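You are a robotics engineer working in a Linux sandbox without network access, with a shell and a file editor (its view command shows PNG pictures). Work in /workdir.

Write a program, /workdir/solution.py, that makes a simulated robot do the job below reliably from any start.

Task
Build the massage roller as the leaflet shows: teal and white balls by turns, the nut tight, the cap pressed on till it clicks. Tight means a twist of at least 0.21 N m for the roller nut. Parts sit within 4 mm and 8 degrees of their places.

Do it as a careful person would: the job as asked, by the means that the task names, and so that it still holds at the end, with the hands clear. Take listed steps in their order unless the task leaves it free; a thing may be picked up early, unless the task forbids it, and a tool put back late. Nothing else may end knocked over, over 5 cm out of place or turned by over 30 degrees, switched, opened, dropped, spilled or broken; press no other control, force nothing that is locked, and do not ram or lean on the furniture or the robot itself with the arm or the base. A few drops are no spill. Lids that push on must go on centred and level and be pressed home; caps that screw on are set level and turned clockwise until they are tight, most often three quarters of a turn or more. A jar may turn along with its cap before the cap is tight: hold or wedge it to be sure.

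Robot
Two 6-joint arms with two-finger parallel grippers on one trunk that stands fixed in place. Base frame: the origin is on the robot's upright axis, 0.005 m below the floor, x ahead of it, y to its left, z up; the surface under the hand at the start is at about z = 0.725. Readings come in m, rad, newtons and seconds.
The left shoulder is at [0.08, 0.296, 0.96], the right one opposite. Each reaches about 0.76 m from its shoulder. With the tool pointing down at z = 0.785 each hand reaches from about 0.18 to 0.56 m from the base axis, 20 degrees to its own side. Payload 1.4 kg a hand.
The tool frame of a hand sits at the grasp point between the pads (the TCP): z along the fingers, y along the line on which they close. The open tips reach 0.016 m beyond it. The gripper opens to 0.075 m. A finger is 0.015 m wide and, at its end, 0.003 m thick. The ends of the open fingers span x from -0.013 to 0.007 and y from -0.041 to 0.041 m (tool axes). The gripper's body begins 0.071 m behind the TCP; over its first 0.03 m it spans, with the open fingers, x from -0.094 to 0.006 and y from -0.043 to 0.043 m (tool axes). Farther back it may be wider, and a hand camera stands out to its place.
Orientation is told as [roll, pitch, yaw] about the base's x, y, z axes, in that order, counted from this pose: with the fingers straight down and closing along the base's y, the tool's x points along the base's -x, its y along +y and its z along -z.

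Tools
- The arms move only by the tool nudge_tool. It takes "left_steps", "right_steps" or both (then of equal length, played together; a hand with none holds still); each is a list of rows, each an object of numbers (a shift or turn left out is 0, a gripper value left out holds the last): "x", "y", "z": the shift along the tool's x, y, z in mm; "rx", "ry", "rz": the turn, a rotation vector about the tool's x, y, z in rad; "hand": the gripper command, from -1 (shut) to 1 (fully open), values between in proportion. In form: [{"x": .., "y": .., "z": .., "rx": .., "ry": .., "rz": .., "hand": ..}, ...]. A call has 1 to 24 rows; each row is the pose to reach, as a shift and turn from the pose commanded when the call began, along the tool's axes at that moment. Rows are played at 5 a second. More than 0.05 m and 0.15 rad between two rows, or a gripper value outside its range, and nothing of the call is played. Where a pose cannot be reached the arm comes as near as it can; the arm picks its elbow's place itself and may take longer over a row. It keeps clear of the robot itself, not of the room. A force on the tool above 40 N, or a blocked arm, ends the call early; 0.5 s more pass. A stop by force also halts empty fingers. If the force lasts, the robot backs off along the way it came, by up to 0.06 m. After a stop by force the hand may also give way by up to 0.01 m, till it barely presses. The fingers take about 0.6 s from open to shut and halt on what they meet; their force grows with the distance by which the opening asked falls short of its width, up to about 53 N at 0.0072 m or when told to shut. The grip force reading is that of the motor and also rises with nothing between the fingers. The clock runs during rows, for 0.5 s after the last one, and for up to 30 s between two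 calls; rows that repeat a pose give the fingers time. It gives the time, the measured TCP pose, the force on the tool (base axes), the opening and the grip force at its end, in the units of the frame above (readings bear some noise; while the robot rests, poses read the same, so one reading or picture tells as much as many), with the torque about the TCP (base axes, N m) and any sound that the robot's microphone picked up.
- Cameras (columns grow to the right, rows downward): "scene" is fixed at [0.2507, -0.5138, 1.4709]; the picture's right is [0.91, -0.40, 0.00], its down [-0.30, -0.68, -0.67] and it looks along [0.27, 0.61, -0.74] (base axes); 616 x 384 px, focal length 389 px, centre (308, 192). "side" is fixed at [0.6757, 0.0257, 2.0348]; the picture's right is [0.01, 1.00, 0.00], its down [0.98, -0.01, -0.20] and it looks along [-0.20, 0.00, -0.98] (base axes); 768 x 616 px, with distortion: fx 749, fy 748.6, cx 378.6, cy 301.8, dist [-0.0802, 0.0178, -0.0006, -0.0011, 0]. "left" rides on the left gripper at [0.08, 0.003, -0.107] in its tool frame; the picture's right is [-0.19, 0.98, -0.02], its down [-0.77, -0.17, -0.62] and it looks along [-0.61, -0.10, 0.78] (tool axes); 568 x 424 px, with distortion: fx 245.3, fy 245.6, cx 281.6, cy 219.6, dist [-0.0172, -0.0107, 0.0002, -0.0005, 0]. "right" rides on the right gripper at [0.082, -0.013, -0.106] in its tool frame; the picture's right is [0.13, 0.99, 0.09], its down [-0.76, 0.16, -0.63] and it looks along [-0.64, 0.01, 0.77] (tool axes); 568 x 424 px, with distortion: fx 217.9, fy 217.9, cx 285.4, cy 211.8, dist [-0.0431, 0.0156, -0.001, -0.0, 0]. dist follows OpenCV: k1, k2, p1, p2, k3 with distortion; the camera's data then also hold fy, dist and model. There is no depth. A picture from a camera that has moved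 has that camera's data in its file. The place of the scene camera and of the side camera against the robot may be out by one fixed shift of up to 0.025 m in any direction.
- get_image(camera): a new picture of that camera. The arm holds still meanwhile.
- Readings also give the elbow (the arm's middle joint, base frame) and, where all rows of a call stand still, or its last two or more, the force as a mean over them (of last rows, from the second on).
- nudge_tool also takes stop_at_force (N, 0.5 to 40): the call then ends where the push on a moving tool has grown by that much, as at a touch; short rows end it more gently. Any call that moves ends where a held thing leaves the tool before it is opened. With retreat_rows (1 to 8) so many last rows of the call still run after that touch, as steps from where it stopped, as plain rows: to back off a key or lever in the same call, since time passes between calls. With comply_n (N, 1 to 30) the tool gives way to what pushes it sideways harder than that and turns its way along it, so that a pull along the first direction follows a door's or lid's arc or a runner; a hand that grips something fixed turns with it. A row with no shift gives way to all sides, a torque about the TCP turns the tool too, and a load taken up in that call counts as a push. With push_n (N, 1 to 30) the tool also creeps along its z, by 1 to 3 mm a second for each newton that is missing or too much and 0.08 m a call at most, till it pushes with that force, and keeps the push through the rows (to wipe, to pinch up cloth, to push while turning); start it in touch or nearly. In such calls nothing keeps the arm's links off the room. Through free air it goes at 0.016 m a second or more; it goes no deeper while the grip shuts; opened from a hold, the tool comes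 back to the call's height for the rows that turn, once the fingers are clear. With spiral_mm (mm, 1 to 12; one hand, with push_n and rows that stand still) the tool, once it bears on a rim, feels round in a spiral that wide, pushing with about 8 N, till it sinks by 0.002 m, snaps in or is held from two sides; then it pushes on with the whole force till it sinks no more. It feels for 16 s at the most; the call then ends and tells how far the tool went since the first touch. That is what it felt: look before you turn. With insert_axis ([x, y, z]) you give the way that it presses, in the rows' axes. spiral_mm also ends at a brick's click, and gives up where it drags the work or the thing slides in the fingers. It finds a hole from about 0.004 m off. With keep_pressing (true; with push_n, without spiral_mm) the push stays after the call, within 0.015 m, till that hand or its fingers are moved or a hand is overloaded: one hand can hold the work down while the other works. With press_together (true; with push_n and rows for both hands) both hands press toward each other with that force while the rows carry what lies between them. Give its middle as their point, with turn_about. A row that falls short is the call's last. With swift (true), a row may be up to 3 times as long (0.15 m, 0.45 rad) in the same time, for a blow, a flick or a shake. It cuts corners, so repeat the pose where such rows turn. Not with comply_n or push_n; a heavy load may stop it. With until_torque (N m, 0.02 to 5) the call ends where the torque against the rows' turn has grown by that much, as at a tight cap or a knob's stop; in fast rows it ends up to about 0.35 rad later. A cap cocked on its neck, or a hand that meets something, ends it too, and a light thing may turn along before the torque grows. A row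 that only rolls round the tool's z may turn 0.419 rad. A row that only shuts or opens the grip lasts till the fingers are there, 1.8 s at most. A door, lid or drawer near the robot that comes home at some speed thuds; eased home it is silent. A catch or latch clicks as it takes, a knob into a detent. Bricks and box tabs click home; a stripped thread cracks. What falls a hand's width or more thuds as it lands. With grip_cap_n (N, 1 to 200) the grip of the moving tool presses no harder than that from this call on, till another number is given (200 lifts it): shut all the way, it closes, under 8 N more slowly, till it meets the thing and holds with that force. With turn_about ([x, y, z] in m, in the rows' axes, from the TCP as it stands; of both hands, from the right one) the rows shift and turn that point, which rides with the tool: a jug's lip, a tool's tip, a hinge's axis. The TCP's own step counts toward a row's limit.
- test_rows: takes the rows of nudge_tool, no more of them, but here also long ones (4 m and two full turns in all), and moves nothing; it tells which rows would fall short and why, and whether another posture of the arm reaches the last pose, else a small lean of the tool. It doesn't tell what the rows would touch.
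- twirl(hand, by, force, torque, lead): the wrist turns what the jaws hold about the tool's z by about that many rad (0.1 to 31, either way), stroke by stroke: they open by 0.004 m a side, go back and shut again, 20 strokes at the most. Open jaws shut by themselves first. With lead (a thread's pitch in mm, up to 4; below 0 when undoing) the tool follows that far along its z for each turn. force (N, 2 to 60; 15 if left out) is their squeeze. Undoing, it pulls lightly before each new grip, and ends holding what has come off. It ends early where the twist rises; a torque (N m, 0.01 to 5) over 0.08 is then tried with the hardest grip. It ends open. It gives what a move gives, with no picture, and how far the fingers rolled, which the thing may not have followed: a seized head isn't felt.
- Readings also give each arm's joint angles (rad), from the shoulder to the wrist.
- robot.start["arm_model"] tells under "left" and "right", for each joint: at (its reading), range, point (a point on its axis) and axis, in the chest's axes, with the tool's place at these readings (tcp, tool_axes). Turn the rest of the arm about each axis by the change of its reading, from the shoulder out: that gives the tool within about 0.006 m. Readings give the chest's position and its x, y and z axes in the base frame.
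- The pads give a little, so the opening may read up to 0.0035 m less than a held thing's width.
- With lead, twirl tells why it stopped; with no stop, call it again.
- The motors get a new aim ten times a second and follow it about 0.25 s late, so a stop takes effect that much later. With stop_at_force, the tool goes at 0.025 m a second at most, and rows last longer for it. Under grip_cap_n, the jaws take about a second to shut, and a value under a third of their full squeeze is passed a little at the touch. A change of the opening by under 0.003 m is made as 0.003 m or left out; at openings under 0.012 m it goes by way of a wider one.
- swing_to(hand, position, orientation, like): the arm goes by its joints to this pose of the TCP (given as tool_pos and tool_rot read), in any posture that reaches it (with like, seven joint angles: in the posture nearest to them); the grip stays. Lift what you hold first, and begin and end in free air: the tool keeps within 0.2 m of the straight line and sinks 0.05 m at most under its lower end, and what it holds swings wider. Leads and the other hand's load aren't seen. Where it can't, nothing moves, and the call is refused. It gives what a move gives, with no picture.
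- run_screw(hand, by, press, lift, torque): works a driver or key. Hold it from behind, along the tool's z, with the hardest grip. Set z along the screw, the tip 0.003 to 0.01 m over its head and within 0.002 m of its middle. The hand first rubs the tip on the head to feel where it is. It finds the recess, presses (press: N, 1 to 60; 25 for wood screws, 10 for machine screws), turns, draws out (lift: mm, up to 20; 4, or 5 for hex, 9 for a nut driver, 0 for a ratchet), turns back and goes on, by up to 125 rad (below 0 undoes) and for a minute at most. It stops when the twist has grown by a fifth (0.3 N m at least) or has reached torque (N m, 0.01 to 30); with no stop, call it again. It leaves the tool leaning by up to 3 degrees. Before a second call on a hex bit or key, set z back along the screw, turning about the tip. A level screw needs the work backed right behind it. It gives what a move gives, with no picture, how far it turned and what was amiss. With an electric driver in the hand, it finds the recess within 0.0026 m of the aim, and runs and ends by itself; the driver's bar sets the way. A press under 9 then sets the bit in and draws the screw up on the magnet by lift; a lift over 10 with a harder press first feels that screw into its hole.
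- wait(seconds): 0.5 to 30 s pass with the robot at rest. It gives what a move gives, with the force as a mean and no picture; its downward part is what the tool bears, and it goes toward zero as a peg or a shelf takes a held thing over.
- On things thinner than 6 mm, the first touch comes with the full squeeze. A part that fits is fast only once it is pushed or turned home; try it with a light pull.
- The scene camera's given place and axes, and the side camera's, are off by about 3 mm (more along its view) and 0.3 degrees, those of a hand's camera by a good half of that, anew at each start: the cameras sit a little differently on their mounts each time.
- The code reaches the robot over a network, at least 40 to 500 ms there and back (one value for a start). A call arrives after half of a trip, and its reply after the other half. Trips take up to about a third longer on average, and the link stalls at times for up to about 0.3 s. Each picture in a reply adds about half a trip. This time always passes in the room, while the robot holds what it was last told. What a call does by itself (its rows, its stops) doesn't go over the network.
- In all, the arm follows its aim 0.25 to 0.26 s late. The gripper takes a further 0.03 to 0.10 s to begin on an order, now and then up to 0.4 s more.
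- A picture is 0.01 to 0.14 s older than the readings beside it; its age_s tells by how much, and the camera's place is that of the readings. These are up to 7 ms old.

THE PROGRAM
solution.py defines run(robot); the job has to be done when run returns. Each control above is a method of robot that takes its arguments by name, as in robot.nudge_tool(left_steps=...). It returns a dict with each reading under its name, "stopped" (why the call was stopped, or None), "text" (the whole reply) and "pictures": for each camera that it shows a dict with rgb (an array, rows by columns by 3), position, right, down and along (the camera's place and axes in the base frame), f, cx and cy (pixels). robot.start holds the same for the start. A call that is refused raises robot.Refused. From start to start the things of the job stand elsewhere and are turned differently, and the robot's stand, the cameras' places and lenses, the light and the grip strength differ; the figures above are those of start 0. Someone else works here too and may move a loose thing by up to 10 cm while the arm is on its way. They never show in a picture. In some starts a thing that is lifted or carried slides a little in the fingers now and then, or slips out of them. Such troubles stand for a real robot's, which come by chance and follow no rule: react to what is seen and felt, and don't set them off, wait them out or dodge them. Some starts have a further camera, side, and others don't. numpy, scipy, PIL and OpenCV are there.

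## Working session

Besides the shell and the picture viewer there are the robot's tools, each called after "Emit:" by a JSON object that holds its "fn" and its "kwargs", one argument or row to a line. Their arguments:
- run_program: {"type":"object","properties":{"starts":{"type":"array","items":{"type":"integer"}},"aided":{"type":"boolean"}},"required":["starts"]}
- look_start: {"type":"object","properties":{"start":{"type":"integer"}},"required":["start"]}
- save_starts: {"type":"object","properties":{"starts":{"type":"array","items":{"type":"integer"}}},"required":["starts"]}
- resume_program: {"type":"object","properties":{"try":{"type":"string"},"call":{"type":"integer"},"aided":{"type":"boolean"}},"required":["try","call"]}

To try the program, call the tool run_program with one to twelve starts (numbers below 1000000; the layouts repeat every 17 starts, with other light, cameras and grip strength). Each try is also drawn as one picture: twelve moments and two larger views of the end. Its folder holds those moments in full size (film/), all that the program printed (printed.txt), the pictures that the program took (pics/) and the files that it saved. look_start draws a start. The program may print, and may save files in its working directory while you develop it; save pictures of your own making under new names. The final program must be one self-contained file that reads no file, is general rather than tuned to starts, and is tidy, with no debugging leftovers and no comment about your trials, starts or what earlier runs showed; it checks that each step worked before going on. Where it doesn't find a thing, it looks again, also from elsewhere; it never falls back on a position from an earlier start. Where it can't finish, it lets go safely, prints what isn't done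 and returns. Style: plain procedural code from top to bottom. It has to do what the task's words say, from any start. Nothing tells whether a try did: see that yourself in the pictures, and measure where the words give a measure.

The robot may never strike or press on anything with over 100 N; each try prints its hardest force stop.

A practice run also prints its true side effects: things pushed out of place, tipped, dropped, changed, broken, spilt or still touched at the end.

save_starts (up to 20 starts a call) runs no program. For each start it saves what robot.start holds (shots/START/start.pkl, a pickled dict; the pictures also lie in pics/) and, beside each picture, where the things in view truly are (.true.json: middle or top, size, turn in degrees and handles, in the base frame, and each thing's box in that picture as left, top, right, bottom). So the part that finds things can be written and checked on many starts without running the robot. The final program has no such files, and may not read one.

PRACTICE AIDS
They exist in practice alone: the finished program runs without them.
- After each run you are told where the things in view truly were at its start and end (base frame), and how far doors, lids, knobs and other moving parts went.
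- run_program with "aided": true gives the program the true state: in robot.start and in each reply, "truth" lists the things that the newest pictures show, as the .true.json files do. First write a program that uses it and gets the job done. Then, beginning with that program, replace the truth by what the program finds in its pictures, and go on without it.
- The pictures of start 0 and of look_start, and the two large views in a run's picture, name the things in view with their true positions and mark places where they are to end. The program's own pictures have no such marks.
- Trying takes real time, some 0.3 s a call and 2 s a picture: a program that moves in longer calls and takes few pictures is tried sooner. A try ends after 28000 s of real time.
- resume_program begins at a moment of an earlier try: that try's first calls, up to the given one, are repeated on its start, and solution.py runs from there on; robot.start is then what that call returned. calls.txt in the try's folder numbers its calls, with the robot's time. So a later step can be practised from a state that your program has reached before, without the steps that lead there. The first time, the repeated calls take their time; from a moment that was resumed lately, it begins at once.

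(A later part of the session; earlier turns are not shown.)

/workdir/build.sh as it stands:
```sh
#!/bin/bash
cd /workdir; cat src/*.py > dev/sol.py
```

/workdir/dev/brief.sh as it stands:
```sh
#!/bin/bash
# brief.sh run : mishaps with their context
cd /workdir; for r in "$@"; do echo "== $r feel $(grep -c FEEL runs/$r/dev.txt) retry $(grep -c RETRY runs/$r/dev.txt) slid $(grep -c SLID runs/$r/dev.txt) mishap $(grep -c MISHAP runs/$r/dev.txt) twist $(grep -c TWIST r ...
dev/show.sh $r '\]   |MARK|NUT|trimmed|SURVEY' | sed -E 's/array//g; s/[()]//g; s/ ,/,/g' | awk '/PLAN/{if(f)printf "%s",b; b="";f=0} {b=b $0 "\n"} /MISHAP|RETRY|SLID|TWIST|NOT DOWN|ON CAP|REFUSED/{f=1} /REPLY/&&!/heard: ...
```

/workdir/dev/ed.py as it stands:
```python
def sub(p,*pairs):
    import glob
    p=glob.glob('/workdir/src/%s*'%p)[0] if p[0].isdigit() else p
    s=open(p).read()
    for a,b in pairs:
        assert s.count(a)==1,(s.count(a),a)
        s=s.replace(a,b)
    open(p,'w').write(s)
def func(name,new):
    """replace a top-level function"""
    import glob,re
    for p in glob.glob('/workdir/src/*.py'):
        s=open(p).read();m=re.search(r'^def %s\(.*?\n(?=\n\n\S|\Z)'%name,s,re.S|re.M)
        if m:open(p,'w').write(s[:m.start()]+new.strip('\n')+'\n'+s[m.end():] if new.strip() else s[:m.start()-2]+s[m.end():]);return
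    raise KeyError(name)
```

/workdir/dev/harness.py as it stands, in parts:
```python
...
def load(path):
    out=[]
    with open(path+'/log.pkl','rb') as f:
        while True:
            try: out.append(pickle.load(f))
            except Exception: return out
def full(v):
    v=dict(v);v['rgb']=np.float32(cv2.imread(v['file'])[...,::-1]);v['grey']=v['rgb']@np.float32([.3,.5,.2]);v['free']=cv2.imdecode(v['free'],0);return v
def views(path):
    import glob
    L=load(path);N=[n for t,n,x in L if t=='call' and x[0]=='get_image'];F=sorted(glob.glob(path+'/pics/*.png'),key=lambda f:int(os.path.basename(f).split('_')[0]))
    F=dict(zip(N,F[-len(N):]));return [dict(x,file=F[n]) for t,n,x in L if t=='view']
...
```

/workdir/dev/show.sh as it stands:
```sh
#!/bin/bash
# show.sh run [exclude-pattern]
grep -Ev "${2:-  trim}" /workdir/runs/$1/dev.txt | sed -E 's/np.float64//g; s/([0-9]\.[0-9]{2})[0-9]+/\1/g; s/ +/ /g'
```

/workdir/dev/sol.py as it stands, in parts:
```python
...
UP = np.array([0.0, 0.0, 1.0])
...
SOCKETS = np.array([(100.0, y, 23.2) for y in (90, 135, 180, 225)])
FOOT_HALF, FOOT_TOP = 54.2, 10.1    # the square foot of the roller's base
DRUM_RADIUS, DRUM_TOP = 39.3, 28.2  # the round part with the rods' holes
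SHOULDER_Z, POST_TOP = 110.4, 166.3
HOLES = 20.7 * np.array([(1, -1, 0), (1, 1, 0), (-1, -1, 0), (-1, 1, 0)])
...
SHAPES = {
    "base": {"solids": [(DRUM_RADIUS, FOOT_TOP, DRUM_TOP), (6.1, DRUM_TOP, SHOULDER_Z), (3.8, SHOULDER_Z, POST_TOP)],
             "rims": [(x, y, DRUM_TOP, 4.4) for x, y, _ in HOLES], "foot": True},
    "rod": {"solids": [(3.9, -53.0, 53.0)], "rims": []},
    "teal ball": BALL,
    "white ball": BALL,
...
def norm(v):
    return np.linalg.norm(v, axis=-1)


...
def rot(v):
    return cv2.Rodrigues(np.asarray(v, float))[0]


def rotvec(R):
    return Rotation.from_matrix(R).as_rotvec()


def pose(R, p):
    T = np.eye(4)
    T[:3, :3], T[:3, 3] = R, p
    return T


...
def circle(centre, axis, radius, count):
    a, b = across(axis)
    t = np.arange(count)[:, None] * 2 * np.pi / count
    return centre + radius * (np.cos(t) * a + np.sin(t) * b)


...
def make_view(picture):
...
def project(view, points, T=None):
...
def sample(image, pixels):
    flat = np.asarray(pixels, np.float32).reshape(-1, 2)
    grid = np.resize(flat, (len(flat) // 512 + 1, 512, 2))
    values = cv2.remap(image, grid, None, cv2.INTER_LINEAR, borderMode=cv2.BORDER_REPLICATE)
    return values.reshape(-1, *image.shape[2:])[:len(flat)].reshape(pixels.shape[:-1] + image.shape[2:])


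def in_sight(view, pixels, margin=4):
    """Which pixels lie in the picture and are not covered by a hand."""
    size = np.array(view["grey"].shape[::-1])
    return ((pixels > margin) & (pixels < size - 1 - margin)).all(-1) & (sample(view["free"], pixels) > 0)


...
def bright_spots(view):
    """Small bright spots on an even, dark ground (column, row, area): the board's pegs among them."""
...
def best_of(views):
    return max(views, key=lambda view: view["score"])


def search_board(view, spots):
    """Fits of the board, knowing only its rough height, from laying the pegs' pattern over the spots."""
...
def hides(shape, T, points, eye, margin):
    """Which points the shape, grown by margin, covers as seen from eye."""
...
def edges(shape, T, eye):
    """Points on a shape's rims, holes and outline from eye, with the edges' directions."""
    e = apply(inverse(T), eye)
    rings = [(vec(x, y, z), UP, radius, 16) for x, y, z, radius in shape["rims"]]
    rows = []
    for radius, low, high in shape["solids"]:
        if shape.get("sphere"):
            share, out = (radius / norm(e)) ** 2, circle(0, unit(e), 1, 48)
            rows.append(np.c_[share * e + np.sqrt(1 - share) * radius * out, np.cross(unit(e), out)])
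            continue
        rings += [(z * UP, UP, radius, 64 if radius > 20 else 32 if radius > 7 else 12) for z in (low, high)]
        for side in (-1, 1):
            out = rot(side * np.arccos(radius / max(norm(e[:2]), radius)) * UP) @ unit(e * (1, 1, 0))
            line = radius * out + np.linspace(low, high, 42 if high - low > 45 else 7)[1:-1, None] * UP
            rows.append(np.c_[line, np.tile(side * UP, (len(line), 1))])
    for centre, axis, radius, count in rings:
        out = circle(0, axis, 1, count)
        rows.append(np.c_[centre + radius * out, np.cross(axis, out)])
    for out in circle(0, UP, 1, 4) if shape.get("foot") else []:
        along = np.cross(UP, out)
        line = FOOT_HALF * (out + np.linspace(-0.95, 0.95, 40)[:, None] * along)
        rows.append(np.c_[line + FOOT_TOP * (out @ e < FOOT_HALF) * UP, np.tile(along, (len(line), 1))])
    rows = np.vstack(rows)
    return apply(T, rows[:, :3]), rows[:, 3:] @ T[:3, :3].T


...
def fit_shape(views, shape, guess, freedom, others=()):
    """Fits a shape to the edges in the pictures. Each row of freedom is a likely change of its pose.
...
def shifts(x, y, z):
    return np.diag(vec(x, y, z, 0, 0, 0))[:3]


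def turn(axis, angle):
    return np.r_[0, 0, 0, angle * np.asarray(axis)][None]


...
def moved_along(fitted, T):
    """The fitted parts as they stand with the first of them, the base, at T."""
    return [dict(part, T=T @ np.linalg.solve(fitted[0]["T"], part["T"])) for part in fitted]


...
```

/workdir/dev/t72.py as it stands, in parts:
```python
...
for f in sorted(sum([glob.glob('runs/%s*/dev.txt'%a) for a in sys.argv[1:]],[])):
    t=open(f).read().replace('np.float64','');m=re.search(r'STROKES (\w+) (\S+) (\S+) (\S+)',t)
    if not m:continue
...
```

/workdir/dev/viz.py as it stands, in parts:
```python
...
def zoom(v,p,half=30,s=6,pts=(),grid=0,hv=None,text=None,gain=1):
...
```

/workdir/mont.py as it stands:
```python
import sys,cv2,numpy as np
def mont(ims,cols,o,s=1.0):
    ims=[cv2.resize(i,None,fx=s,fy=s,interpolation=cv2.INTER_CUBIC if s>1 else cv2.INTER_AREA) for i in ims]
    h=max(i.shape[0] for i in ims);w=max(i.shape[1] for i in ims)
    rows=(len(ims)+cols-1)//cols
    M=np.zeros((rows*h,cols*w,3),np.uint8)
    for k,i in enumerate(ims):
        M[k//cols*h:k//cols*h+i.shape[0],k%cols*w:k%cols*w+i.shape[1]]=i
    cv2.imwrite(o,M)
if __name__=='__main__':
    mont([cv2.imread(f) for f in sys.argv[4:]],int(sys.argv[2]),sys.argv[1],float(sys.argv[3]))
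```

```bash
cd /workdir && for s in $(seq 207 211); do dev/brief.sh 032_start$s | grep -Ev 'pick|gap|entered|SITS'; done | cut -c1-150 | head -60
cat > dev/endcheck.py <<'E'
from viz import *
import glob,json,sol
from multiprocessing import Pool
sol.note=lambda *a:0
def one(r):
    F=sorted(glob.glob('runs/%s/pics/*.png'%r),key=lambda f:int(os.path.basename(f).split('_')[0]));best=[]
    for f in [f for f in F if 'scene' not in f][-2:]:
        j=json.load(open(f[:-4]+'.json'));j['rgb']=cv2.imread(f)[...,::-1];v=make_view(j)
        fits=search_board(v,bright_spots(v))
        if fits:
            v=best_of(fits);e=v['T'][:3,3];best.append((np.hypot(*e[:2])*(v['score']>90),v))
    if not best:return np.zeros((440,280,3),np.uint8)
    v=max(best,key=lambda b:b[0])[1]
    return zoom(v,(0,0,95),70,2.2,hv=100,text=r[4:],gain=1.1)
with Pool(4) as p:mont(p.map(one,sys.argv[1:]),6,'v/a.png')
E
nproc; python dev/endcheck.py $(seq -f 032_start%g 200 211)
```

```text
== 032_start207 feel 1 retry 1 slid 1 mishap 0 twist 0 oncap 0 [1011 2154] MARK part cpu 174
[71 193] PLAN 'left', 'rod', [104.95, 71.73, 53. ], 1.0, [-20.7, -20.7, 66. ], [ 1.2, -0.47, -0.63, 5., 1.4, 0., 43. ]
[98 245] RETRY [-15.41 -24.83 21.75] [-20.82 -21.85 28.76]
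[104 254] SLID 0.65 0.50 [-1.39 0.28 -6.46 -0. 0.04 0. ]
== 032_start208 feel 7 retry 6 slid 2 mishap 1 twist 0 oncap 0 [1162 1937] MARK part cpu 184
[201 368] PLAN 'left', 'teal ball', [-16.97, 243.5, 14.8 ], 1.0, [-20.7, 20.7, 42.1], [ 0.6, -0.16, -0.79, 30., 2.41, 0., 0. ]
[226 413] FEEL [-19.18 17.49 118.6 ]
[230 421] RETRY [-17.06 14.39 117.65] [-21.8 19.31 119. ]
[244 434] FEEL [-18.17 15.8 118.09]
[247 440] RETRY [-17.68 14.57 117.84] [-21.26 18.96 119. ]
[250 442] SLID 0.64 0.39 [-2.24 0.79 2.92 0. -0. 0. ]
[492 858] PLAN 'right', 'white ball', [ -57.49, -287.88, 6.2 ], 1.0, [ 20.7, -20.7, 69.4], [ 0.6, -0.63, -0.79, 48., 3.65, 0., 0. ]
[517 899] FEEL [ 17.8 -18.42 117.17]
[520 905] RETRY [ 20.91 -21.05 116.45] [ 19.31 -18.96 118.99]
[542 929] FEEL [ 18.2 -19.41 117.11]
[544 934] RETRY [ 22.23 -21.15 116.75] [ 19.87 -20.6 119. ]
[571 966] FEEL [ 20.53 -16.64 117.04]
[573 972] RETRY [ 24.07 -20.88 116.7 ] [ 19.93 -19.41 118.99]
[586 984] FEEL [ 15.89 -19.39 117.33]
[588 990] RETRY [ 19.48 -20.06 117.19] [ 19.54 -18.97 118.97]
[613 1020] PLAN 'left', 'teal ball', [-55.21, 186.47, 14.68], 1.0, [-20.7, 20.7, 96.7], [ 0.6, -0.94, -0.79, 18., 2.38, 0., 0. ]
[616 1030] MISHAP
[645 1084] PLAN 'left', 'teal ball', [ 20.38, 189.15, 15.08], 1.0, [-20.7, 20.7, 96.7], [ 0.6, -0.63, -0.79, 18., 1.99, 0., 0. ]
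[657 1126] SLID 0.66 0.46 [-2.99 0.2 1.42 -0. 0. -0. ]
== 032_start209 feel 1 retry 0 slid 0 mishap 0 twist 0 oncap 0 [978 1898] MARK part cpu 188
== 032_start210 feel 0 retry 0 slid 1 mishap 0 twist 0 oncap 0 [977 1906] MARK part cpu 180
[977 1906] PLAN 'right', 'cap', [ -2.65, -285.88, 0.52], 1.0, [ 0., 0., 165.3], [ 0.45, -1.57, 0.47, 5., 3.6, 0., 0. ]
[999 1949] SLID 0.69 0.62 [-1.64 0.02 2.32 0. 0. 0. ]
[1013 1967] REPLY nudge_tool heard: snap
== 032_start211 feel 4 retry 3 slid 1 mishap 0 twist 0 oncap 0 [1047 2096] MARK part cpu 185
[464 981] PLAN 'left', 'white ball', [-99.19, 150.82, 14.34], 1.0, [ 20.7, -20.7, 69.4], [ 0.45, -0.63, -0.79, 48., 3.01, 0., 0. ]
[487 1025] FEEL [ 19.13 -18.1 117.22]
[489 1031] RETRY [ 21.83 -19.65 117.34] [ 17.2 -17.35 118.91]
[508 1057] FEEL [ 17.75 -16.51 117.68]
[512 1066] RETRY [ 21.78 -20.39 117.16] [ 17.16 -17.65 118.93]
[528 1089] FEEL [ 19.22 -17.54 117.52]
[530 1095] RETRY [ 20.48 -19.73 117.5 ] [ 18.23 -17.7 118.99]
[543 1111] SLID 0.53 0.46 [ 0.07 0.01 -0.19 0. 0. 0. ]
2
```

View /workdir/v/a.png

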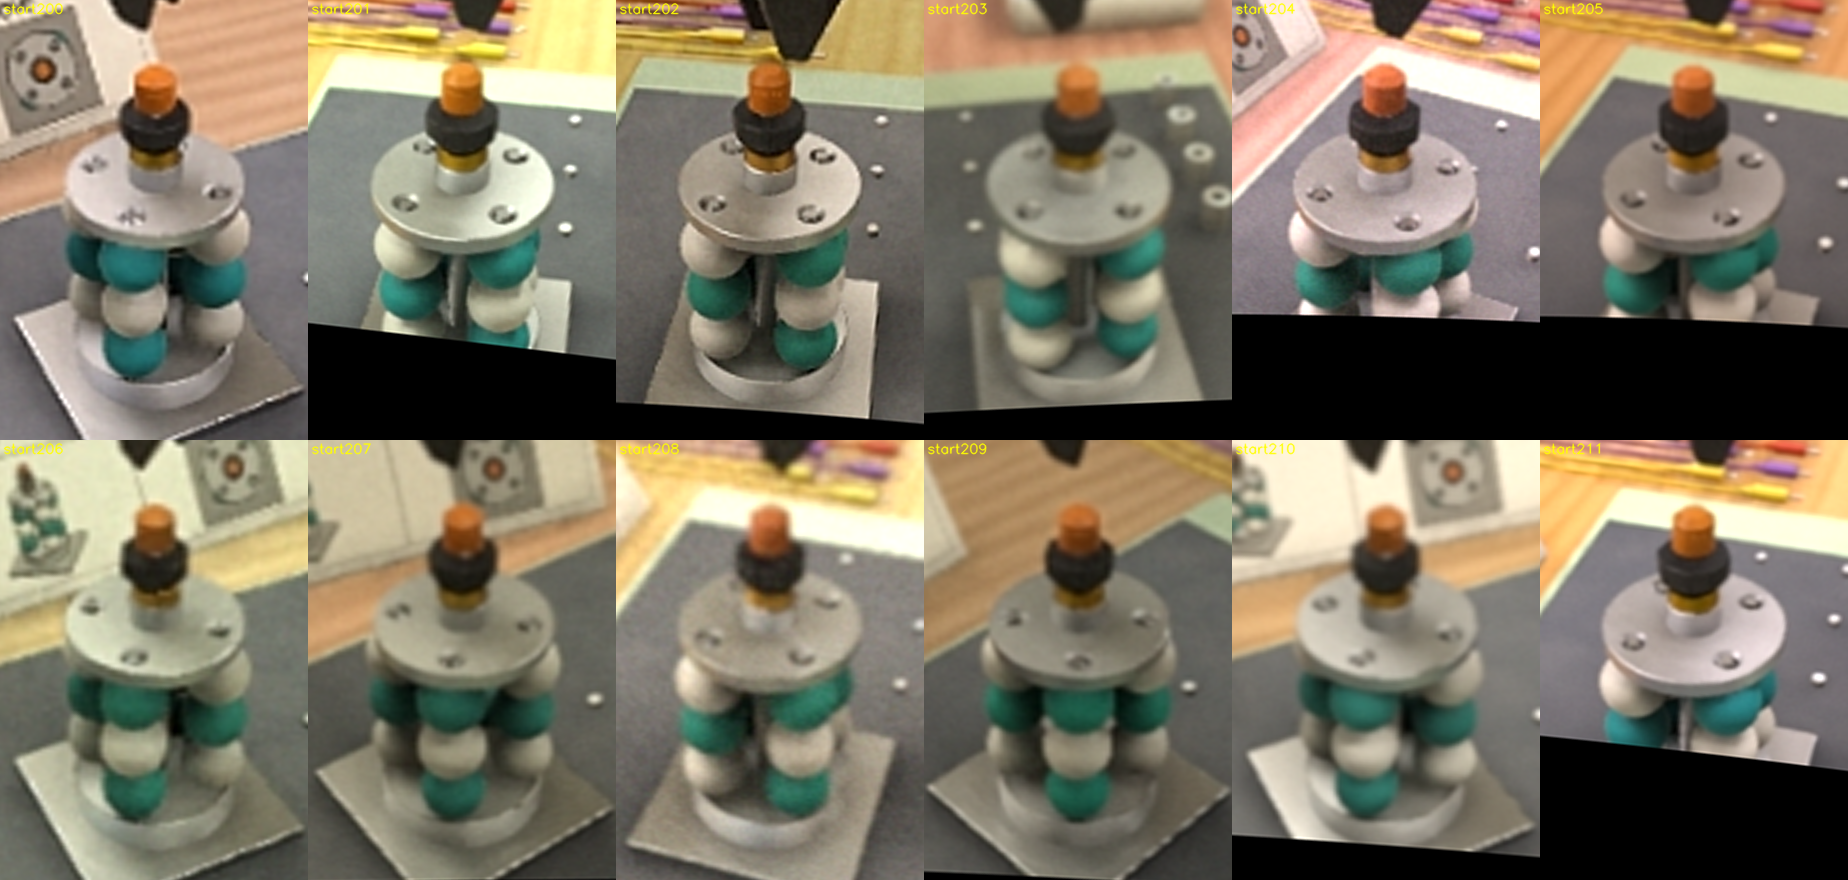

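```bash
cd /workdir && cat > dev/t80.py <<'E'
from viz import *
import harness as H
for r in sys.argv[1:]:
    S=[(n,x) for t,n,x in H.load('runs/'+r) if t=='state'];out=[];seen=set()
    for n,x in S:
        k=len(x['fitted'])
        if k in(1,5,17,20) and (k not in seen) or n==S[-1][0]:
            seen.add(k);T=x['fitted'][0]['T'];out.append('%2d: %5.1f %5.1f %5.1f'%(k,T[0,3],T[1,3],np.degrees(rotvec(T[:3,:3])[2])))
    print(r,' | '.join(out))
E
python dev/t80.py $(seq -f 032_start%g 200 211); grep -E 'turn|NUT|base|STROKES' runs/032_start206/dev.txt | awk '/STROKES/{f=1} f' | sed -E 's/np.float64//g; s/([0-9]\.[0-9]{2})[0-9]+/\1/g; s/ +/ /g' | grep -E 'base|STROKES' | head -30
```

```text
032_start200  1:   0.1  -0.0   0.1 |  5:   0.2  -0.0   0.0 | 17:   0.4   0.0  -0.3 | 20:   0.2  -0.5  -0.3 | 20:   0.1  -0.5  -0.3
032_start201  1:  -0.2   0.1   0.0 |  5:  -0.1   0.4   0.1 | 17:   0.1  -0.2  -1.2 | 20:   0.6   0.6   0.2 | 20:   0.1   0.3   0.4
032_start202  1:   0.1   0.2   0.1 |  5:   0.0  -0.0   0.0 | 17:   0.1  -0.3  -0.6 | 20:   0.6   0.4   0.3 | 20:   0.2   0.4  -0.2
032_start203  1:   0.1  -0.0  -0.0 |  5:  -0.2  -0.0   0.3 | 17:   0.3  -0.1  -0.1 | 20:   2.2   0.5   0.0 | 20:   1.8   0.0  -0.4
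032_start204  1:  -0.1   0.2  -0.0 |  5:   0.0  -1.0   0.3 | 17:   0.2  -0.1   0.2 | 20:   0.9   0.9  -1.1 | 20:   0.8   1.7  -1.4
032_start205  1:  -0.2   0.1  -0.0 |  5:  -0.4   1.2   0.3 | 17:   0.2  -0.2   0.5 | 20:   0.8   0.8  -0.1 | 20:   0.1   0.9   0.2
032_start206  1:  -0.1   0.1  -0.0 |  5:  -0.0  -0.4  -0.2 | 17:   0.4   0.0  -0.4 | 20:  -0.2  -3.7  -0.9 | 20:   0.8   0.1  -0.2
032_start207  1:   0.3  -0.0   0.0 |  5:  -0.4   1.7   0.4 | 17:   0.2   0.7   0.5 | 20:   0.3  -0.3  -0.2 | 20:   0.1  -0.1  -0.1
032_start208  1:   0.2  -0.0   0.0 |  5:  -0.3   0.2  -0.1 | 17:   0.3  -0.2  -0.0 | 20:   0.2  -0.6  -0.5 | 20:   0.8  -0.8  -0.1
032_start209  1:   0.2   0.1   0.2 |  5:  -0.1  -0.2   0.1 | 17:   0.2  -0.7  -1.4 | 20:   0.2  -0.2  -0.1 | 20:   0.0   1.5   0.1
032_start210  1:  -0.1  -0.2  -0.0 |  5:   0.0   0.7  -0.1 | 17:   0.8   0.4   0.2 | 20:   0.1  -0.5  -0.2 | 20:   0.2   0.0  -0.4
032_start211  1:  -0.1  -0.1  -0.3 |  5:  -0.0  -0.2   0.2 | 17:   0.4  -0.3  -0.6 | 20:   1.5   0.8  -1.1 | 20:   1.7   4.0  -2.9
[754 1474] STROKES right 0.6 1.41 -0.15
[761 1490] base 0.49 [-0.2 -3.72] -15
[773 1512] base 0.50 [-0.07 -3.62] -16
[785 1533] base 0.52 [-0.14 -4.29] -15
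[796 1553] base 0.50 [-0.16 -4.05] -14
[810 1578] base 0.50 [-0.17 -3.99] -15
[822 1600] base 0.50 [-0.16 -4.1 ] -13
[833 1620] base 0.49 [-0.14 -3.77] -17
[845 1641] base 0.52 [-0.01 -4.18] -12
[856 1661] base 0.51 [ 0.02 -4.15] -12
[867 1680] base 0.53 [-0.04 -4.33] -12
[878 1700] base 0.52 [ 0.1 -4.43] -13
[889 1720] base 0.51 [ 0.05 -4.05] -14
[901 1741] base 0.49 [-0.02 -3.65] -17
[912 1760] base 0.52 [-0.04 -4.44] -14
[923 1780] base 0.52 [ 0.01 -4.39] -13
[934 1800] base 0.52 [-0.03 -4.47] -12
[945 1819] base 0.51 [-0.01 -4.18] -15
[956 1839] base 0.52 [ 0.13 -4.48] -12
[967 1859] base 0.51 [-0.1 -4.33] -17
[978 1879] base 0.51 [-0.02 -4.49] -14
[989 1898] base 0.52 [ 0.09 -4.6 ] -13
[1000 1918] base 0.51 [ 0.09 -4.59] -12
[1013 1941] base 0.52 [ 0.05 -4.6 ] -14
[1024 1961] base 0.51 [ 0.03 -4.62] -13
[1034 1977] base 0.50 [ 4.32 -4.61] -4
[1050 2018] base 0.48 [ 5.19 -3.76] -7
[1053 2022] base 0.49 [ 5.23 -3.67] -7
[1062 2037] base 0.47 [ 5.15 -3.57] -6
[1065 2040] base 0.49 [ 5.08 -3.49] -6
```

```bash
cd /workdir && cat dev/t27.py dev/z2.py; dev/show.sh 032_start206 '  trim|  sink|travel' | awk -F'[][ ]' '$2>=1045 && $2<=1100' | cut -c1-170
```

```text
from viz import *
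import harness as H,time
p='runs/'+sys.argv[1]
L=H.load(p);V={v['n']:v for v in H.views(p)}
ims=[]
for n in map(int,sys.argv[2:]):
    st=([x for t,m,x in L if t=='state' and m<=n] or [x for t,m,x in L if t=='state'][:1])[-1]
    ims.append(over(H.full(V[n]),st['fitted']+st['loose']))
mont(ims,3,'v/a.png')
from viz import *
import harness as H
# z2.py run point half n0 n1 [run point half n0 n1 ...]: the six nearest views of a survey
ims=[];A=sys.argv[1:]
for k in range(0,len(A),5):
    r,p,h,a,b=A[k],vec(*eval(A[k+1])),float(A[k+2]),int(A[k+3]),int(A[k+4])
    V=[H.full(v) for v in H.views('runs/'+r) if a<v['n']<=b]
    ims+=[zoom(v,p,h,110/h,[],text=v['n'],gain=1.3) for v in nearest_views(V,p,6)]
mont(ims,6,'v/a.png')
[1045 2005] gap 15.7 [ 1.64 -0.56 1. ]
[1050 2018] held 0.59 [ 0.26 0.17 1.03 0. -0. 0.03] wide -0.01 [-0. -0. 0. 0. 0. -0.] [347, 136]
[1050 2018] base 0.48 [ 5.19 -3.76] -7
[1053 2022] held 0.63 [ 0.05 0.05 0.12 -0. 0. 0.01] wide -0.00 [-0. -0. 0. 0. -0. -0.] [346, 166]
[1053 2022] base 0.49 [ 5.23 -3.67] -7
[1053 2022] trimmed by [0. 0. 0.] over 10.67 mouth [ 5.27 -3.97 166.21]
[1057 2029] FEEL [ 5.82 -5.07 166.06]
[1059 2034] RETRY [ 8.48 -4.72 165.7 ] [ 5.27 -3.97 166.21]
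[1062 2037] held 0.64 [-0.02 0.06 0.02 -0. 0. -0.05] wide -0.00 [-0. -0. 0. 0. -0. 0.] [346, 161]
[1062 2037] base 0.47 [ 5.15 -3.57] -6
[1065 2040] held 0.69 [ 0.34 -0. -0.11 0. 0. -0.01] wide 0.02 [ 0. 0. -0. -0. -0. -0.] [349, 170]
[1065 2040] base 0.49 [ 5.08 -3.49] -6
[1067 2045] trimmed by [-2.68 0.99 -1.63] over 5.03 mouth [ 4.59 -3.14 166.41]
[1069 2045] held 0.66 [ 0.02 0.04 0.06 -0. -0. -0.18] wide 0.02 [ 1. 0. -0. 0. 0. -0.] [348, 175]
[1069 2045] base 0.50 [ 5.26 -3.65] -6
[1071 2049] trimmed by [ 1.11 -0.71 -0.03] over 4.33 mouth [ 5.14 -3.76 166.31]
[1074 2054] FEEL [ 4.11 -4.69 165.71]
[1076 2059] RETRY [ 6.07 -3.67 165.41] [ 5.14 -3.76 166.31]
[1079 2062] held 0.64 [ 0.03 -0.06 -0.01 -0. -0. -0.14] wide 0.00 [ 0. 0. -0. 0. 0. -0.] [348, 161]
[1079 2062] base 0.48 [ 4.89 -3.58] -6
[1082 2065] held 0.68 [ 0.17 0.17 -0.16 -0. 0. 0.06] wide 0.01 [ 0. 0. -0. -0. -0. -0.] [350, 168]
[1082 2065] base 0.50 [ 5.2 -3.81] -6
[1084 2070] trimmed by [-1.66 1.83 -1.09] over 5.82 mouth [ 5.53 -4.51 166.18]
[1086 2070] held 0.66 [ 0.04 0.02 0.07 0. 0. -0.06] wide -0.00 [-0. -0. 0. -0. 0. -0.] [348, 174]
[1086 2070] base 0.50 [ 5.17 -3.63] -5
[1087 2073] trimmed by [-0.84 1.47 -0.11] over 5.26 mouth [ 4.8 -3.46 166.43]
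[1089 2073] held 0.63 [-0. -0.01 -0.02 0. 0. -0.18] wide -0.00 [ 0. 0. -0. 0. -0. 0.] [347, 170]
[1089 2073] base 0.50 [ 5.03 -3.5 ] -5
[1092 2079] trimmed by [-1.03 -0.32 -0.63] over 5.25 mouth [ 4.64 -3.44 166.38]
[1095 2083] FEEL [ 3.46 -2.73 165.91]
[1097 2089] RETRY [ 5.6 -2.12 165.62] [ 4.64 -3.44 166.38]
[1100 2091] held 0.65 [ 0.01 -0.04 -0.02 -0. 0. -0.26] wide 0.00 [ 0. 0. -0. 0. -0. -0.] [349, 160]
[1100 2091] base 0.49 [ 5.01 -3.6 ] -7
```

```bash
cd /workdir && dev/show.sh 032_start206 '  trim|  sink|travel' | awk -F'[][ ]' '$2>=1160' | grep -E 'base|trimmed'| cut -c1-170; cat > dev/t81.py <<'E'
from viz import *
import harness as H
# t81.py run n [run n..]: both views of the held part at these calls
ims=[];A=sys.argv[1:]
for k in range(0,len(A),2):
    r='runs/'+A[k];V={v['n']:v for v in H.views(r)};L=H.load(r)
    for n in eval(A[k+1]+','):
        kind,tool,guess,T=[x for t,m,x in L if t=='held' and m==n][-1]
        for m in (n-1,n):
            v=H.full(V[m]);e=edges(SHAPES[kind],T,v['T'][:3,3])[0];e=e[~hides(SHAPES[kind],T,e,v['T'][:3,3],-.2)]
            ims+=[zoom(v,T[:3,3]-5*UP,26,6,p,text=m,gain=1.1,hv=30) for p in ([],[e[::2]])]
mont(ims,4,'v/a.png')
E
python dev/t81.py 032_start206 1069,1089
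```

```text
[1200 2271] base 0.51 [0.76 0.09] -3
[1212 2303] base 0.56 [ 1.44 -1.53] -8
[1215 2307] base 0.54 [ 1.4 -1.75] -10
[1217 2312] trimmed by [-2.16 3.16 0.69] over 1.71 mouth [ 0.49 -0.43 166.44]
[1219 2312] base 0.54 [ 1.44 -1.93] -9
[1220 2314] trimmed by [-1.83 -2.57 -1.67] over 0.55 mouth [ 0.78 -0.74 166.39]
[1222 2314] base 0.55 [ 1.33 -1.69] -12
[1222 2314] trimmed by [0. 0. 0.] over -0.44 mouth [ 1.39 -1.3 166.29]
[1237 2334] base 0.47 [ 1.49 -1.85] -10
```

View /workdir/v/a.png

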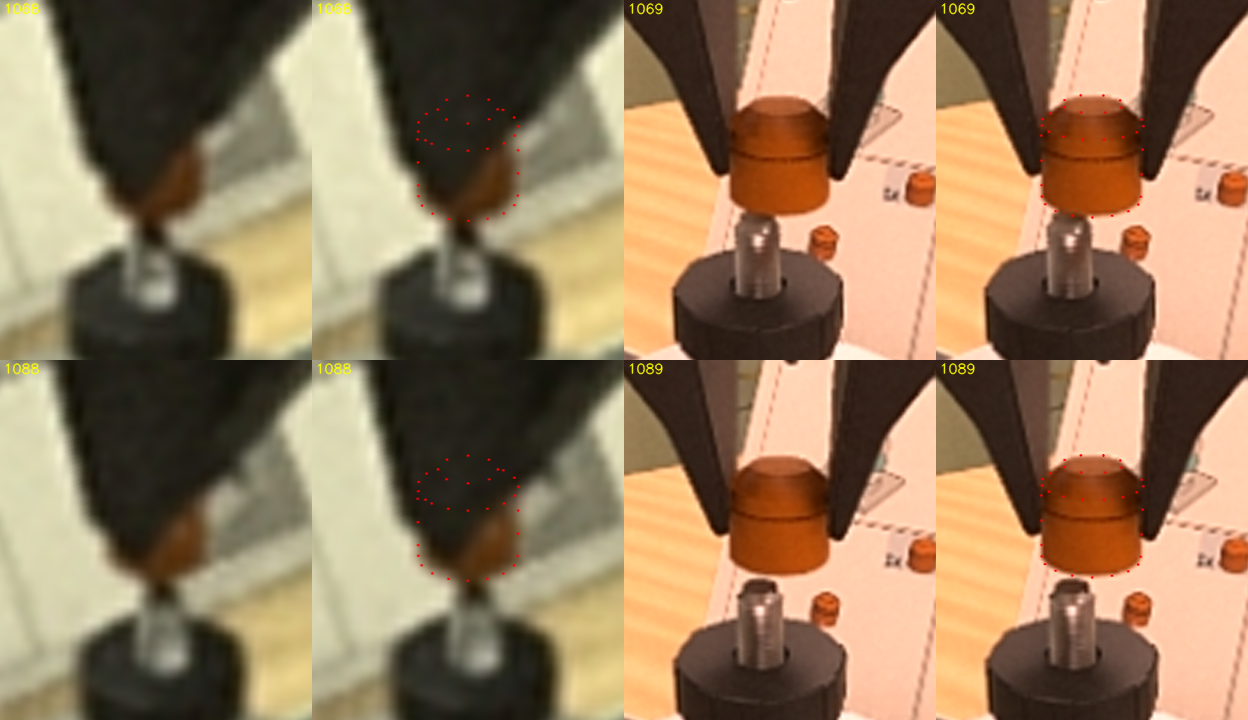

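```bash
cd /workdir && cat > dev/t82.py <<'E'
from viz import *
import harness as H,sol
sol.note=print
r='runs/'+sys.argv[1];V={v['n']:v for v in H.views(r)};L=H.load(r);ims=[]
n=int(sys.argv[2]);st=[x for t,m,x in L if t=='state' and m<=n][-1];vs=[H.full(V[m]) for m in (n-1,n)]
for g in eval(sys.argv[3]):
    G=pose(np.eye(3),(*g,0));F=moved_along(st['fitted'],G)
    T,s=fit_shape(vs,SHAPES['base'],G,np.vstack([shifts(.7, .7, 0)[:2], turn(UP, 0.02)]),F[1:]);F=moved_along(F,T);print(g,T[:2,3],s)
    for v in vs:
        eye=v['T'][:3,3];P=[]
        for q in F[:1]+F[17:]:
            e=edges(SHAPES[q['kind']],q['T'],eye)[0]
            for o in F:e=e[~hides(SHAPES[o['kind']],o['T'],e,eye,-.2 if o is q else .4)]
            P.append(e)
        ims.append(zoom(v,(0,0,75),80,3,P,text=(v['n'],v['score']),hv=115))
mont(ims,4,'v/a.png')
E
python dev/t82.py 032_start206 1069 '[(5.2,-3.7),(0.8,0)]'; grep base runs/032_start206/dev.txt | sed -E 's/([0-9]\.[0-9]{2})[0-9]+/\1/g' | awk -F'[][ ]' '$2>=600 && $2<=765'
```

```text
(5.2, -3.7) [ 5.28 -3.67] 0.4859537423492525
(0.8, 0) [ 0.99 -0.07] 0.5108477083051641
[605 1214]   base 0.60 [ 0.09 -0.4 ] -6
[608 1218]   base 0.59 [ 0.44 -0.52] -13
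[615 1228]   base 0.58 [ 0.46 -0.21] -9
[618 1230]   base 0.58 [ 0.3 -0.4] -9
[630 1246]   base 0.60 [0.43 0.03] -7
[647 1287]   base 0.52 [0.68 0.4 ] 33
[650 1291]   base 0.54 [ 1.05 -0.19] 17
[657 1301]   base 0.52 [0.81 0.16] 29
[662 1307]   base 0.53 [0.88 0.02] 30
[677 1328]   base 0.39 [ 0.77 -0.12] 13
[693 1366]   base 0.50 [0.55 0.29] 10
[696 1370]   base 0.53 [0.63 0.02] 10
[709 1388]   base 0.54 [ 0.52 -0.08] 10
[725 1429]   base 0.54 [0.19 0.13] -3
[728 1433]   base 0.52 [0.22 0.15] -3
[732 1438]   base 0.55 [ 0.17 -0.22] -16
[736 1442]   base 0.54 [-0.08 -0.17] -21
[750 1460]   base 0.45 [ 1.1  -1.07] 4
[761 1490]   base 0.49 [-0.2  -3.72] -15
```

View /workdir/v/a.png

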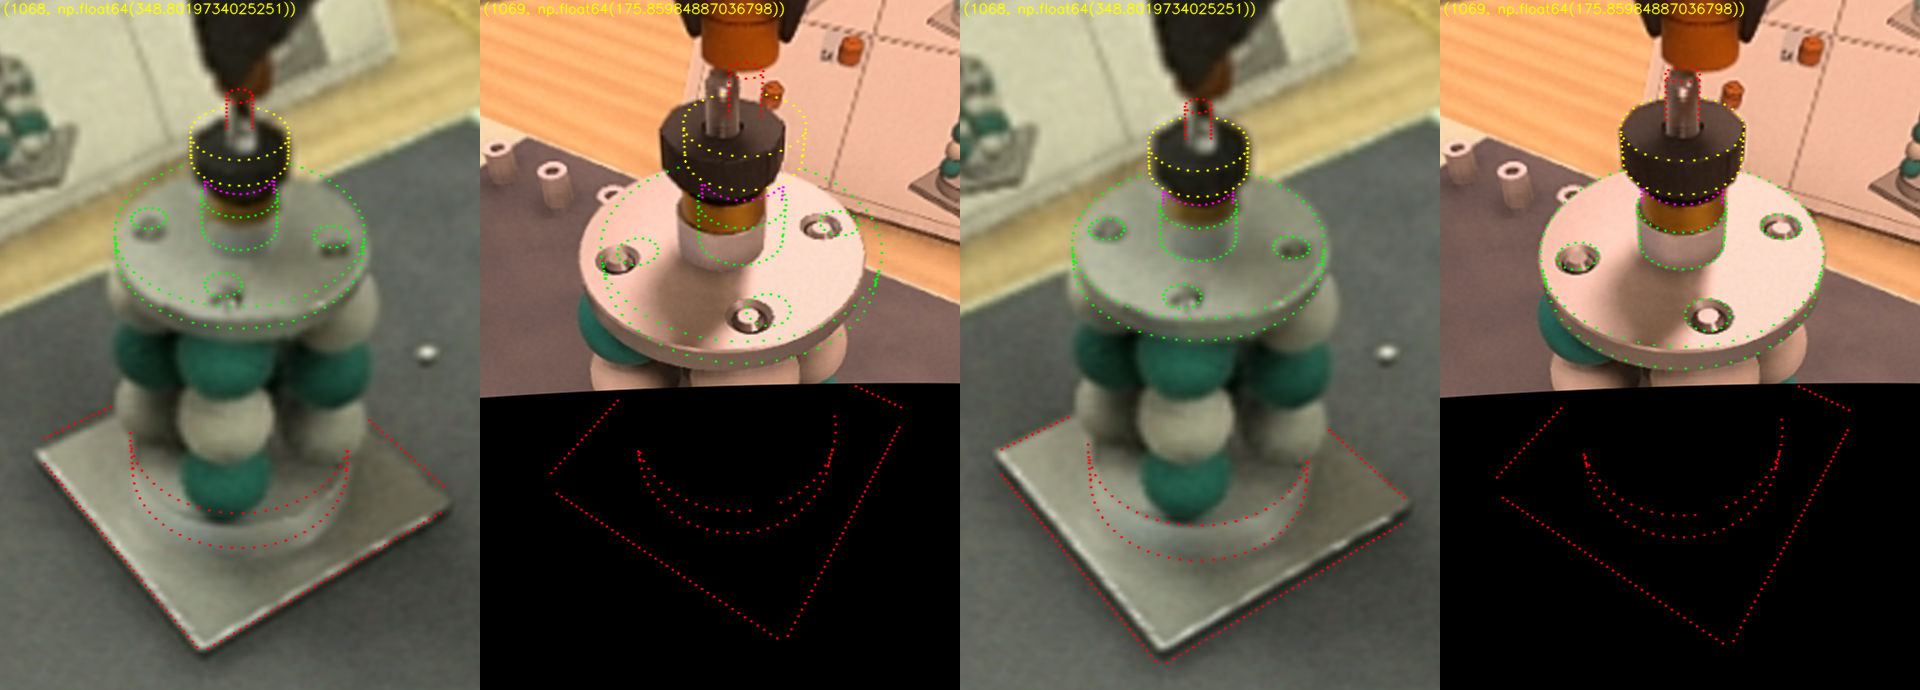

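```bash
cd /workdir && cat > dev/t83.py <<'E'
from viz import *
import harness as H,sol
# mean edge strength on the foot's sides as a function of (half width, z), from first-survey views (base at origin)
hs=np.arange(50,58.1,0.5);zs=np.arange(-3,14.1,0.5);acc={k:[np.zeros((len(zs),len(hs))),0] for k in('near','far')};ims=[]
for s in range(200,212):
    r='runs/032_start%d'%s;V=[v for v in H.views(r) if v['n']<70 and v['camera']!='scene' and v['score']>150]
    for v in V:
        v=H.full(v);e=v['T'][:3,3];im=cv2.GaussianBlur(v['grey'],(0,0),.6);g=np.hypot(cv2.Sobel(im,-1,0,1),cv2.Sobel(im,-1,1,0))/(im+60);g=g**2/(g**2+.1)
        for out in circle(0,UP,1,4):
            along=np.cross(UP,out);t=np.linspace(-48,48,25)[:,None]*along;P=54*out+t+3*UP
            ok=in_sight(v,project(v,P))&~hides(SHAPES['base'],np.eye(4),P,e,3)
            if ok.sum()<3:continue
            X=t[ok][:,None,None]+hs[None,None,:,None]*out+zs[None,:,None,None]*UP
            a=acc['near' if out@e>54 else 'far'];a[0]+=sample(g,project(v,X)).sum(0);a[1]+=ok.sum()
        d=norm(e);dip=np.arcsin(e[2]/d)
        if dip<0.8 and len(ims)<8 and v['n']>45 and s%2==len(ims)%2 and (not ims or last!=s):
            c=np.r_[np.sign(e[:2])*54.2,0];last=s
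            if in_sight(v,project(v,c[None]),20)[0]:ims.append(zoom(v,c+5*UP,25,7,[c+np.arange(0,10.1,2)[:,None]*UP],text=(s,v['n']),gain=1.3,hv=20))
for k,(a,n) in acc.items():
    a=a/n;im=cv2.applyColorMap(np.uint8(255*a[::-1]/a.max()),cv2.COLORMAP_JET);ims.append(cv2.resize(im,(350,280),interpolation=cv2.INTER_NEAREST))
    pk=(a>=cv2.dilate(a,np.ones((5,5))));print(k,n,[(hs[j],zs[i],round(a[i,j],2)) for i,j in zip(*np.nonzero(pk))]);print(a[:,8].round(2))
mont(ims,5,'v/a.png')
E
python dev/t83.py | sed 's/np.float64//g'
```

```text
near 9235 [((54.0), (8.0), (0.96))]
[0.52 0.53 0.54 0.55 0.56 0.56 0.57 0.57 0.57 0.57 0.56 0.56 0.56 0.57 0.6  0.65 0.71 0.78 0.84 0.89 0.93 0.95 0.96 0.96 0.95 0.93 0.9  0.87 0.82 0.77 0.71 0.66 0.61 0.57 0.53]
far 3990 [((50.0), (-3.0), (0.24)), ((54.0), (10.5), (0.79))]
[0.28 0.27 0.27 0.26 0.26 0.26 0.26 0.25 0.25 0.24 0.24 0.24 0.24 0.24 0.25 0.26 0.27 0.29 0.32 0.37 0.43 0.5  0.57 0.64 0.71 0.75 0.78 0.79 0.79 0.77 0.74 0.69 0.63 0.56 0.49]
```

View /workdir/v/a.png

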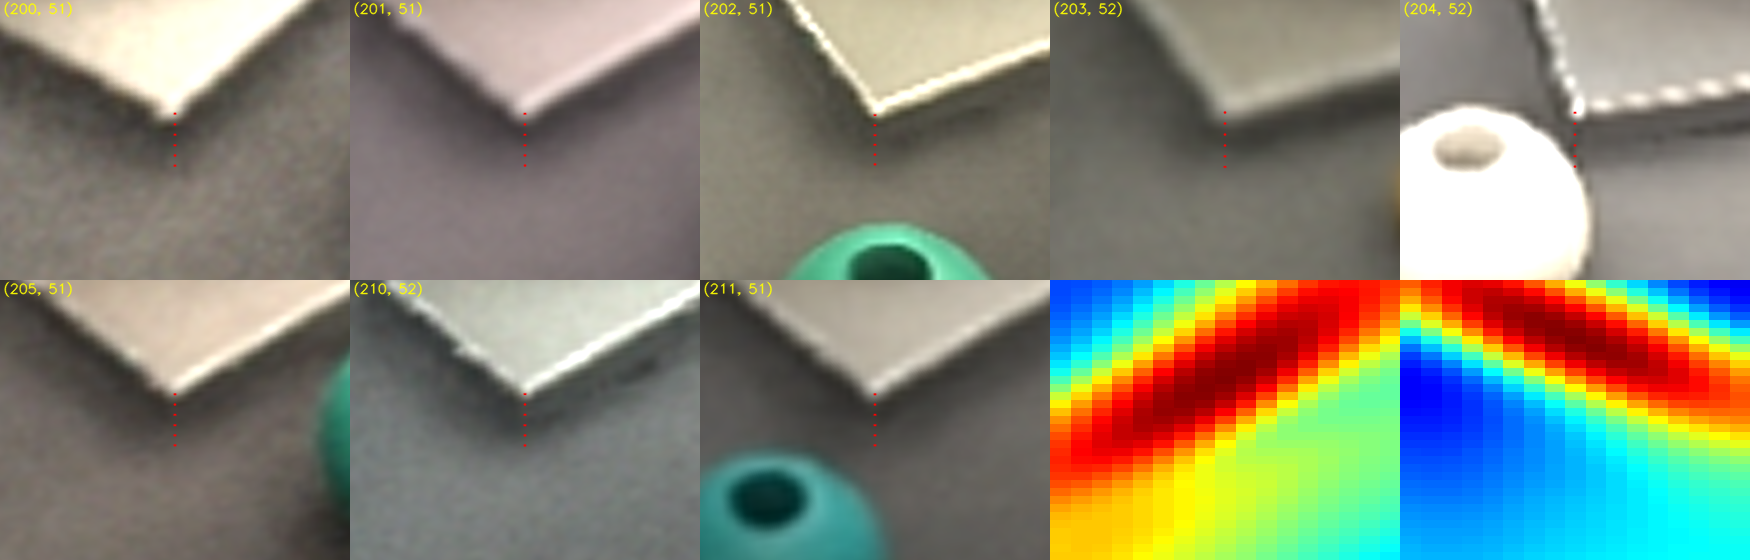

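```bash
cd /workdir && python - <<'E'
import sys; sys.path.insert(0,'dev')
from ed import *
sub('00',("FOOT_HALF, FOOT_TOP = 54.2, 10.1    # the square foot of the roller's base\n","FOOT_HALF, FOOT_TOP = 54.2, 10.1    # the square foot of the roller's base\nFOOT_BEVEL = 1.8                    # bright, unlike the sides below it, which mirror the board\n"))
sub('33',("line + FOOT_TOP * (out @ e < FOOT_HALF) * UP","line + (FOOT_TOP - FOOT_BEVEL * (out @ e > FOOT_HALF)) * UP"))
E
./build.sh; cat > dev/t84.py <<'E'
from viz import *
import harness as H,sol,re
from multiprocessing import Pool
def shape_for(F,mode):
    if mode<2:return SHAPES['base'],F[1:]
    on=[p for p in F if p['kind'] in('base','disc')]
    return dict(SHAPES['base'],solids=[(r,lo+p['T'][2,3],hi+p['T'][2,3]) for p in on for r,lo,hi in SHAPES[p['kind']]['solids']]),[p for p in F if p['kind'] not in('base','disc')]
def one(r):
    r='runs/'+r;V={v['n']:v for v in H.views(r)};L=H.load(r);rng=np.random.default_rng(0);out=[]
    N=[int(m) for m in re.findall(r'\[(\d+) \d+\]   base',open(r+'/dev.txt').read())];N=[n for n in N if n in V and n-1 in V and V[n]['camera']!='scene']
    free=np.vstack([shifts(2,2,0)[:2],turn(UP,.04)])
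    for n in N[1::5]:
        st=[x for t,m,x in L if t=='state' and m<=n][-1];vs=[H.full(V[m]) for m in(n-1,n)];row=[len(st['fitted'])]
        starts=[pose(rot(rng.normal()*.03*UP),np.r_[rng.normal(size=2)*2.5,0]) for _ in range(3)]
        for mode in range(3):
            sol.FOOT_BEVEL=10.1 if mode==0 else 1.8;res=[]
            for G in starts:
                sh,ot=shape_for(moved_along(st['fitted'],G),mode);T,s=fit_shape(vs,sh,G,free,ot);res.append((*T[:2,3],rotvec(T[:3,:3])[2],s))
            res=np.array(res);row+=[norm(res[:,:2]).mean(),norm(res[:,:2]).max(),np.abs(res[:,2]).max()*1e3,res[:,3].min(),res[:,3].max()]
        out.append(row)
    return out
with Pool(2) as p:R=p.map(one,sys.argv[1:])
pickle.dump(R,open('v/t84.pkl','wb'));A=np.vstack(R)
for lo,hi in((1,4),(5,12),(13,17),(18,21)):
    B=A[(A[:,0]>=lo)&(A[:,0]<=hi)];print(lo,hi,len(B))
    for m in range(3):
        C=B[:,1+5*m:6+5*m];print('   mode',m,'off mean %.2f p95 %.2f max %.2f | yaw p50 %.0f p95 %.0f | support min %.2f p5 %.2f p50 %.2f'%(C[:,0].mean(),np.percentile(C[:,1],95),C[:,1].max(),np.median(C[:,2]),np.percentile(C[:,2],95),C[:,4].min(),np.percentile(C[:,4],5),np.median(C[:,4])))
for r,a in zip(sys.argv[1:],R):print(r,np.median(np.array(a)[:,[1,6,11,5,10,15]],0))
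E
python dev/t84.py $(seq -f 032_start%g 200 211) $(ls runs | grep -E '^025_')
```

```text
Traceback (most recent call last):
  File "/workdir/dev/t84.py", line 23, in <module>
    pickle.dump(R,open('v/t84.pkl','wb'));A=np.vstack(R)
                                            ~~~~~~~~~^^^
ValueError: all the input array dimensions except for the concatenation axis must match exactly, but along dimension 1, the array at index 0 has size 16 and the array at index 19 has size 0
```

```bash
cd /workdir && python - <<'E'
import pickle,numpy as np
np.set_printoptions(suppress=True,precision=2)
R=[r for r in pickle.load(open('v/t84.pkl','rb')) if len(r)];A=np.vstack(R)
for lo,hi in((1,4),(5,12),(13,17),(18,21)):
    B=A[(A[:,0]>=lo)&(A[:,0]<=hi)];print(lo,hi,len(B))
    for m in range(3):
        C=B[:,1+5*m:6+5*m];print('   mode',m,'off mean %.2f p95 %.2f max %.2f | yaw p50 %.0f p95 %.0f | support min %.2f p5 %.2f p50 %.2f'%(C[:,0].mean(),np.percentile(C[:,1],95),C[:,1].max(),np.median(C[:,2]),np.percentile(C[:,2],95),C[:,4].min(),np.percentile(C[:,4],5),np.median(C[:,4])))
for a in R:print(np.median(np.array(a)[:,[1,6,11,5,10,15]],0))
C=A[:,11:16];bad=C[:,1]>2.5;print(np.c_[A[bad,0],C[bad]][:40])
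E
```

```text
1 4 67
   mode 0 off mean 0.68 p95 1.67 max 4.37 | yaw p50 6 p95 26 | support min 0.46 p5 0.48 p50 0.54
   mode 1 off mean 0.79 p95 1.72 max 3.99 | yaw p50 5 p95 18 | support min 0.49 p5 0.52 p50 0.59
   mode 2 off mean 0.79 p95 1.72 max 3.99 | yaw p50 5 p95 18 | support min 0.49 p5 0.52 p50 0.59
5 12 136
   mode 0 off mean 0.38 p95 0.78 max 2.07 | yaw p50 6 p95 21 | support min 0.39 p5 0.43 p50 0.49
   mode 1 off mean 0.33 p95 0.73 max 0.93 | yaw p50 3 p95 7 | support min 0.48 p5 0.51 p50 0.57
   mode 2 off mean 0.33 p95 0.73 max 0.93 | yaw p50 3 p95 7 | support min 0.48 p5 0.51 p50 0.57
13 17 78
   mode 0 off mean 0.54 p95 1.39 max 1.87 | yaw p50 9 p95 37 | support min 0.35 p5 0.39 p50 0.48
   mode 1 off mean 0.42 p95 0.80 max 1.67 | yaw p50 3 p95 8 | support min 0.38 p5 0.47 p50 0.56
   mode 2 off mean 0.42 p95 0.80 max 1.67 | yaw p50 3 p95 8 | support min 0.38 p5 0.47 p50 0.56
18 21 119
   mode 0 off mean 1.12 p95 4.48 max 7.22 | yaw p50 6 p95 35 | support min 0.20 p5 0.46 p50 0.53
   mode 1 off mean 0.55 p95 1.36 max 2.30 | yaw p50 3 p95 8 | support min 0.20 p5 0.53 p50 0.65
   mode 2 off mean 0.44 p95 0.97 max 1.71 | yaw p50 4 p95 12 | support min 0.49 p5 0.52 p50 0.59
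[0.37 0.37 0.37 0.5  0.62 0.61]
[0.32 0.32 0.32 0.48 0.53 0.53]
[0.31 0.37 0.23 0.55 0.64 0.62]
[0.49 0.38 0.36 0.5  0.56 0.56]
[0.48 0.52 0.49 0.54 0.63 0.59]
[0.38 0.49 0.49 0.52 0.56 0.56]
[0.89 0.51 0.45 0.51 0.62 0.6 ]
[0.7  0.37 0.37 0.5  0.61 0.6 ]
[0.46 0.3  0.29 0.48 0.56 0.55]
[0.36 0.36 0.31 0.53 0.6  0.59]
[0.5  0.33 0.33 0.5  0.56 0.54]
[0.43 0.43 0.41 0.49 0.57 0.57]
[0.52 0.44 0.43 0.52 0.59 0.58]
[0.43 0.45 0.45 0.53 0.57 0.54]
[0.36 0.27 0.27 0.5  0.6  0.58]
[0.52 0.48 0.43 0.48 0.54 0.56]
[0.39 0.39 0.4  0.53 0.6  0.59]
[0.29 0.41 0.41 0.59 0.62 0.62]
[4.04 3.96 3.96 0.49 0.53 0.53]
[0.56 0.44 0.44 0.49 0.59 0.57]
[0.37 0.34 0.36 0.52 0.59 0.58]
[[ 2.    3.99  3.99 63.57  0.52  0.53]
 [ 3.    3.96  3.98 61.32  0.58  0.58]]
```

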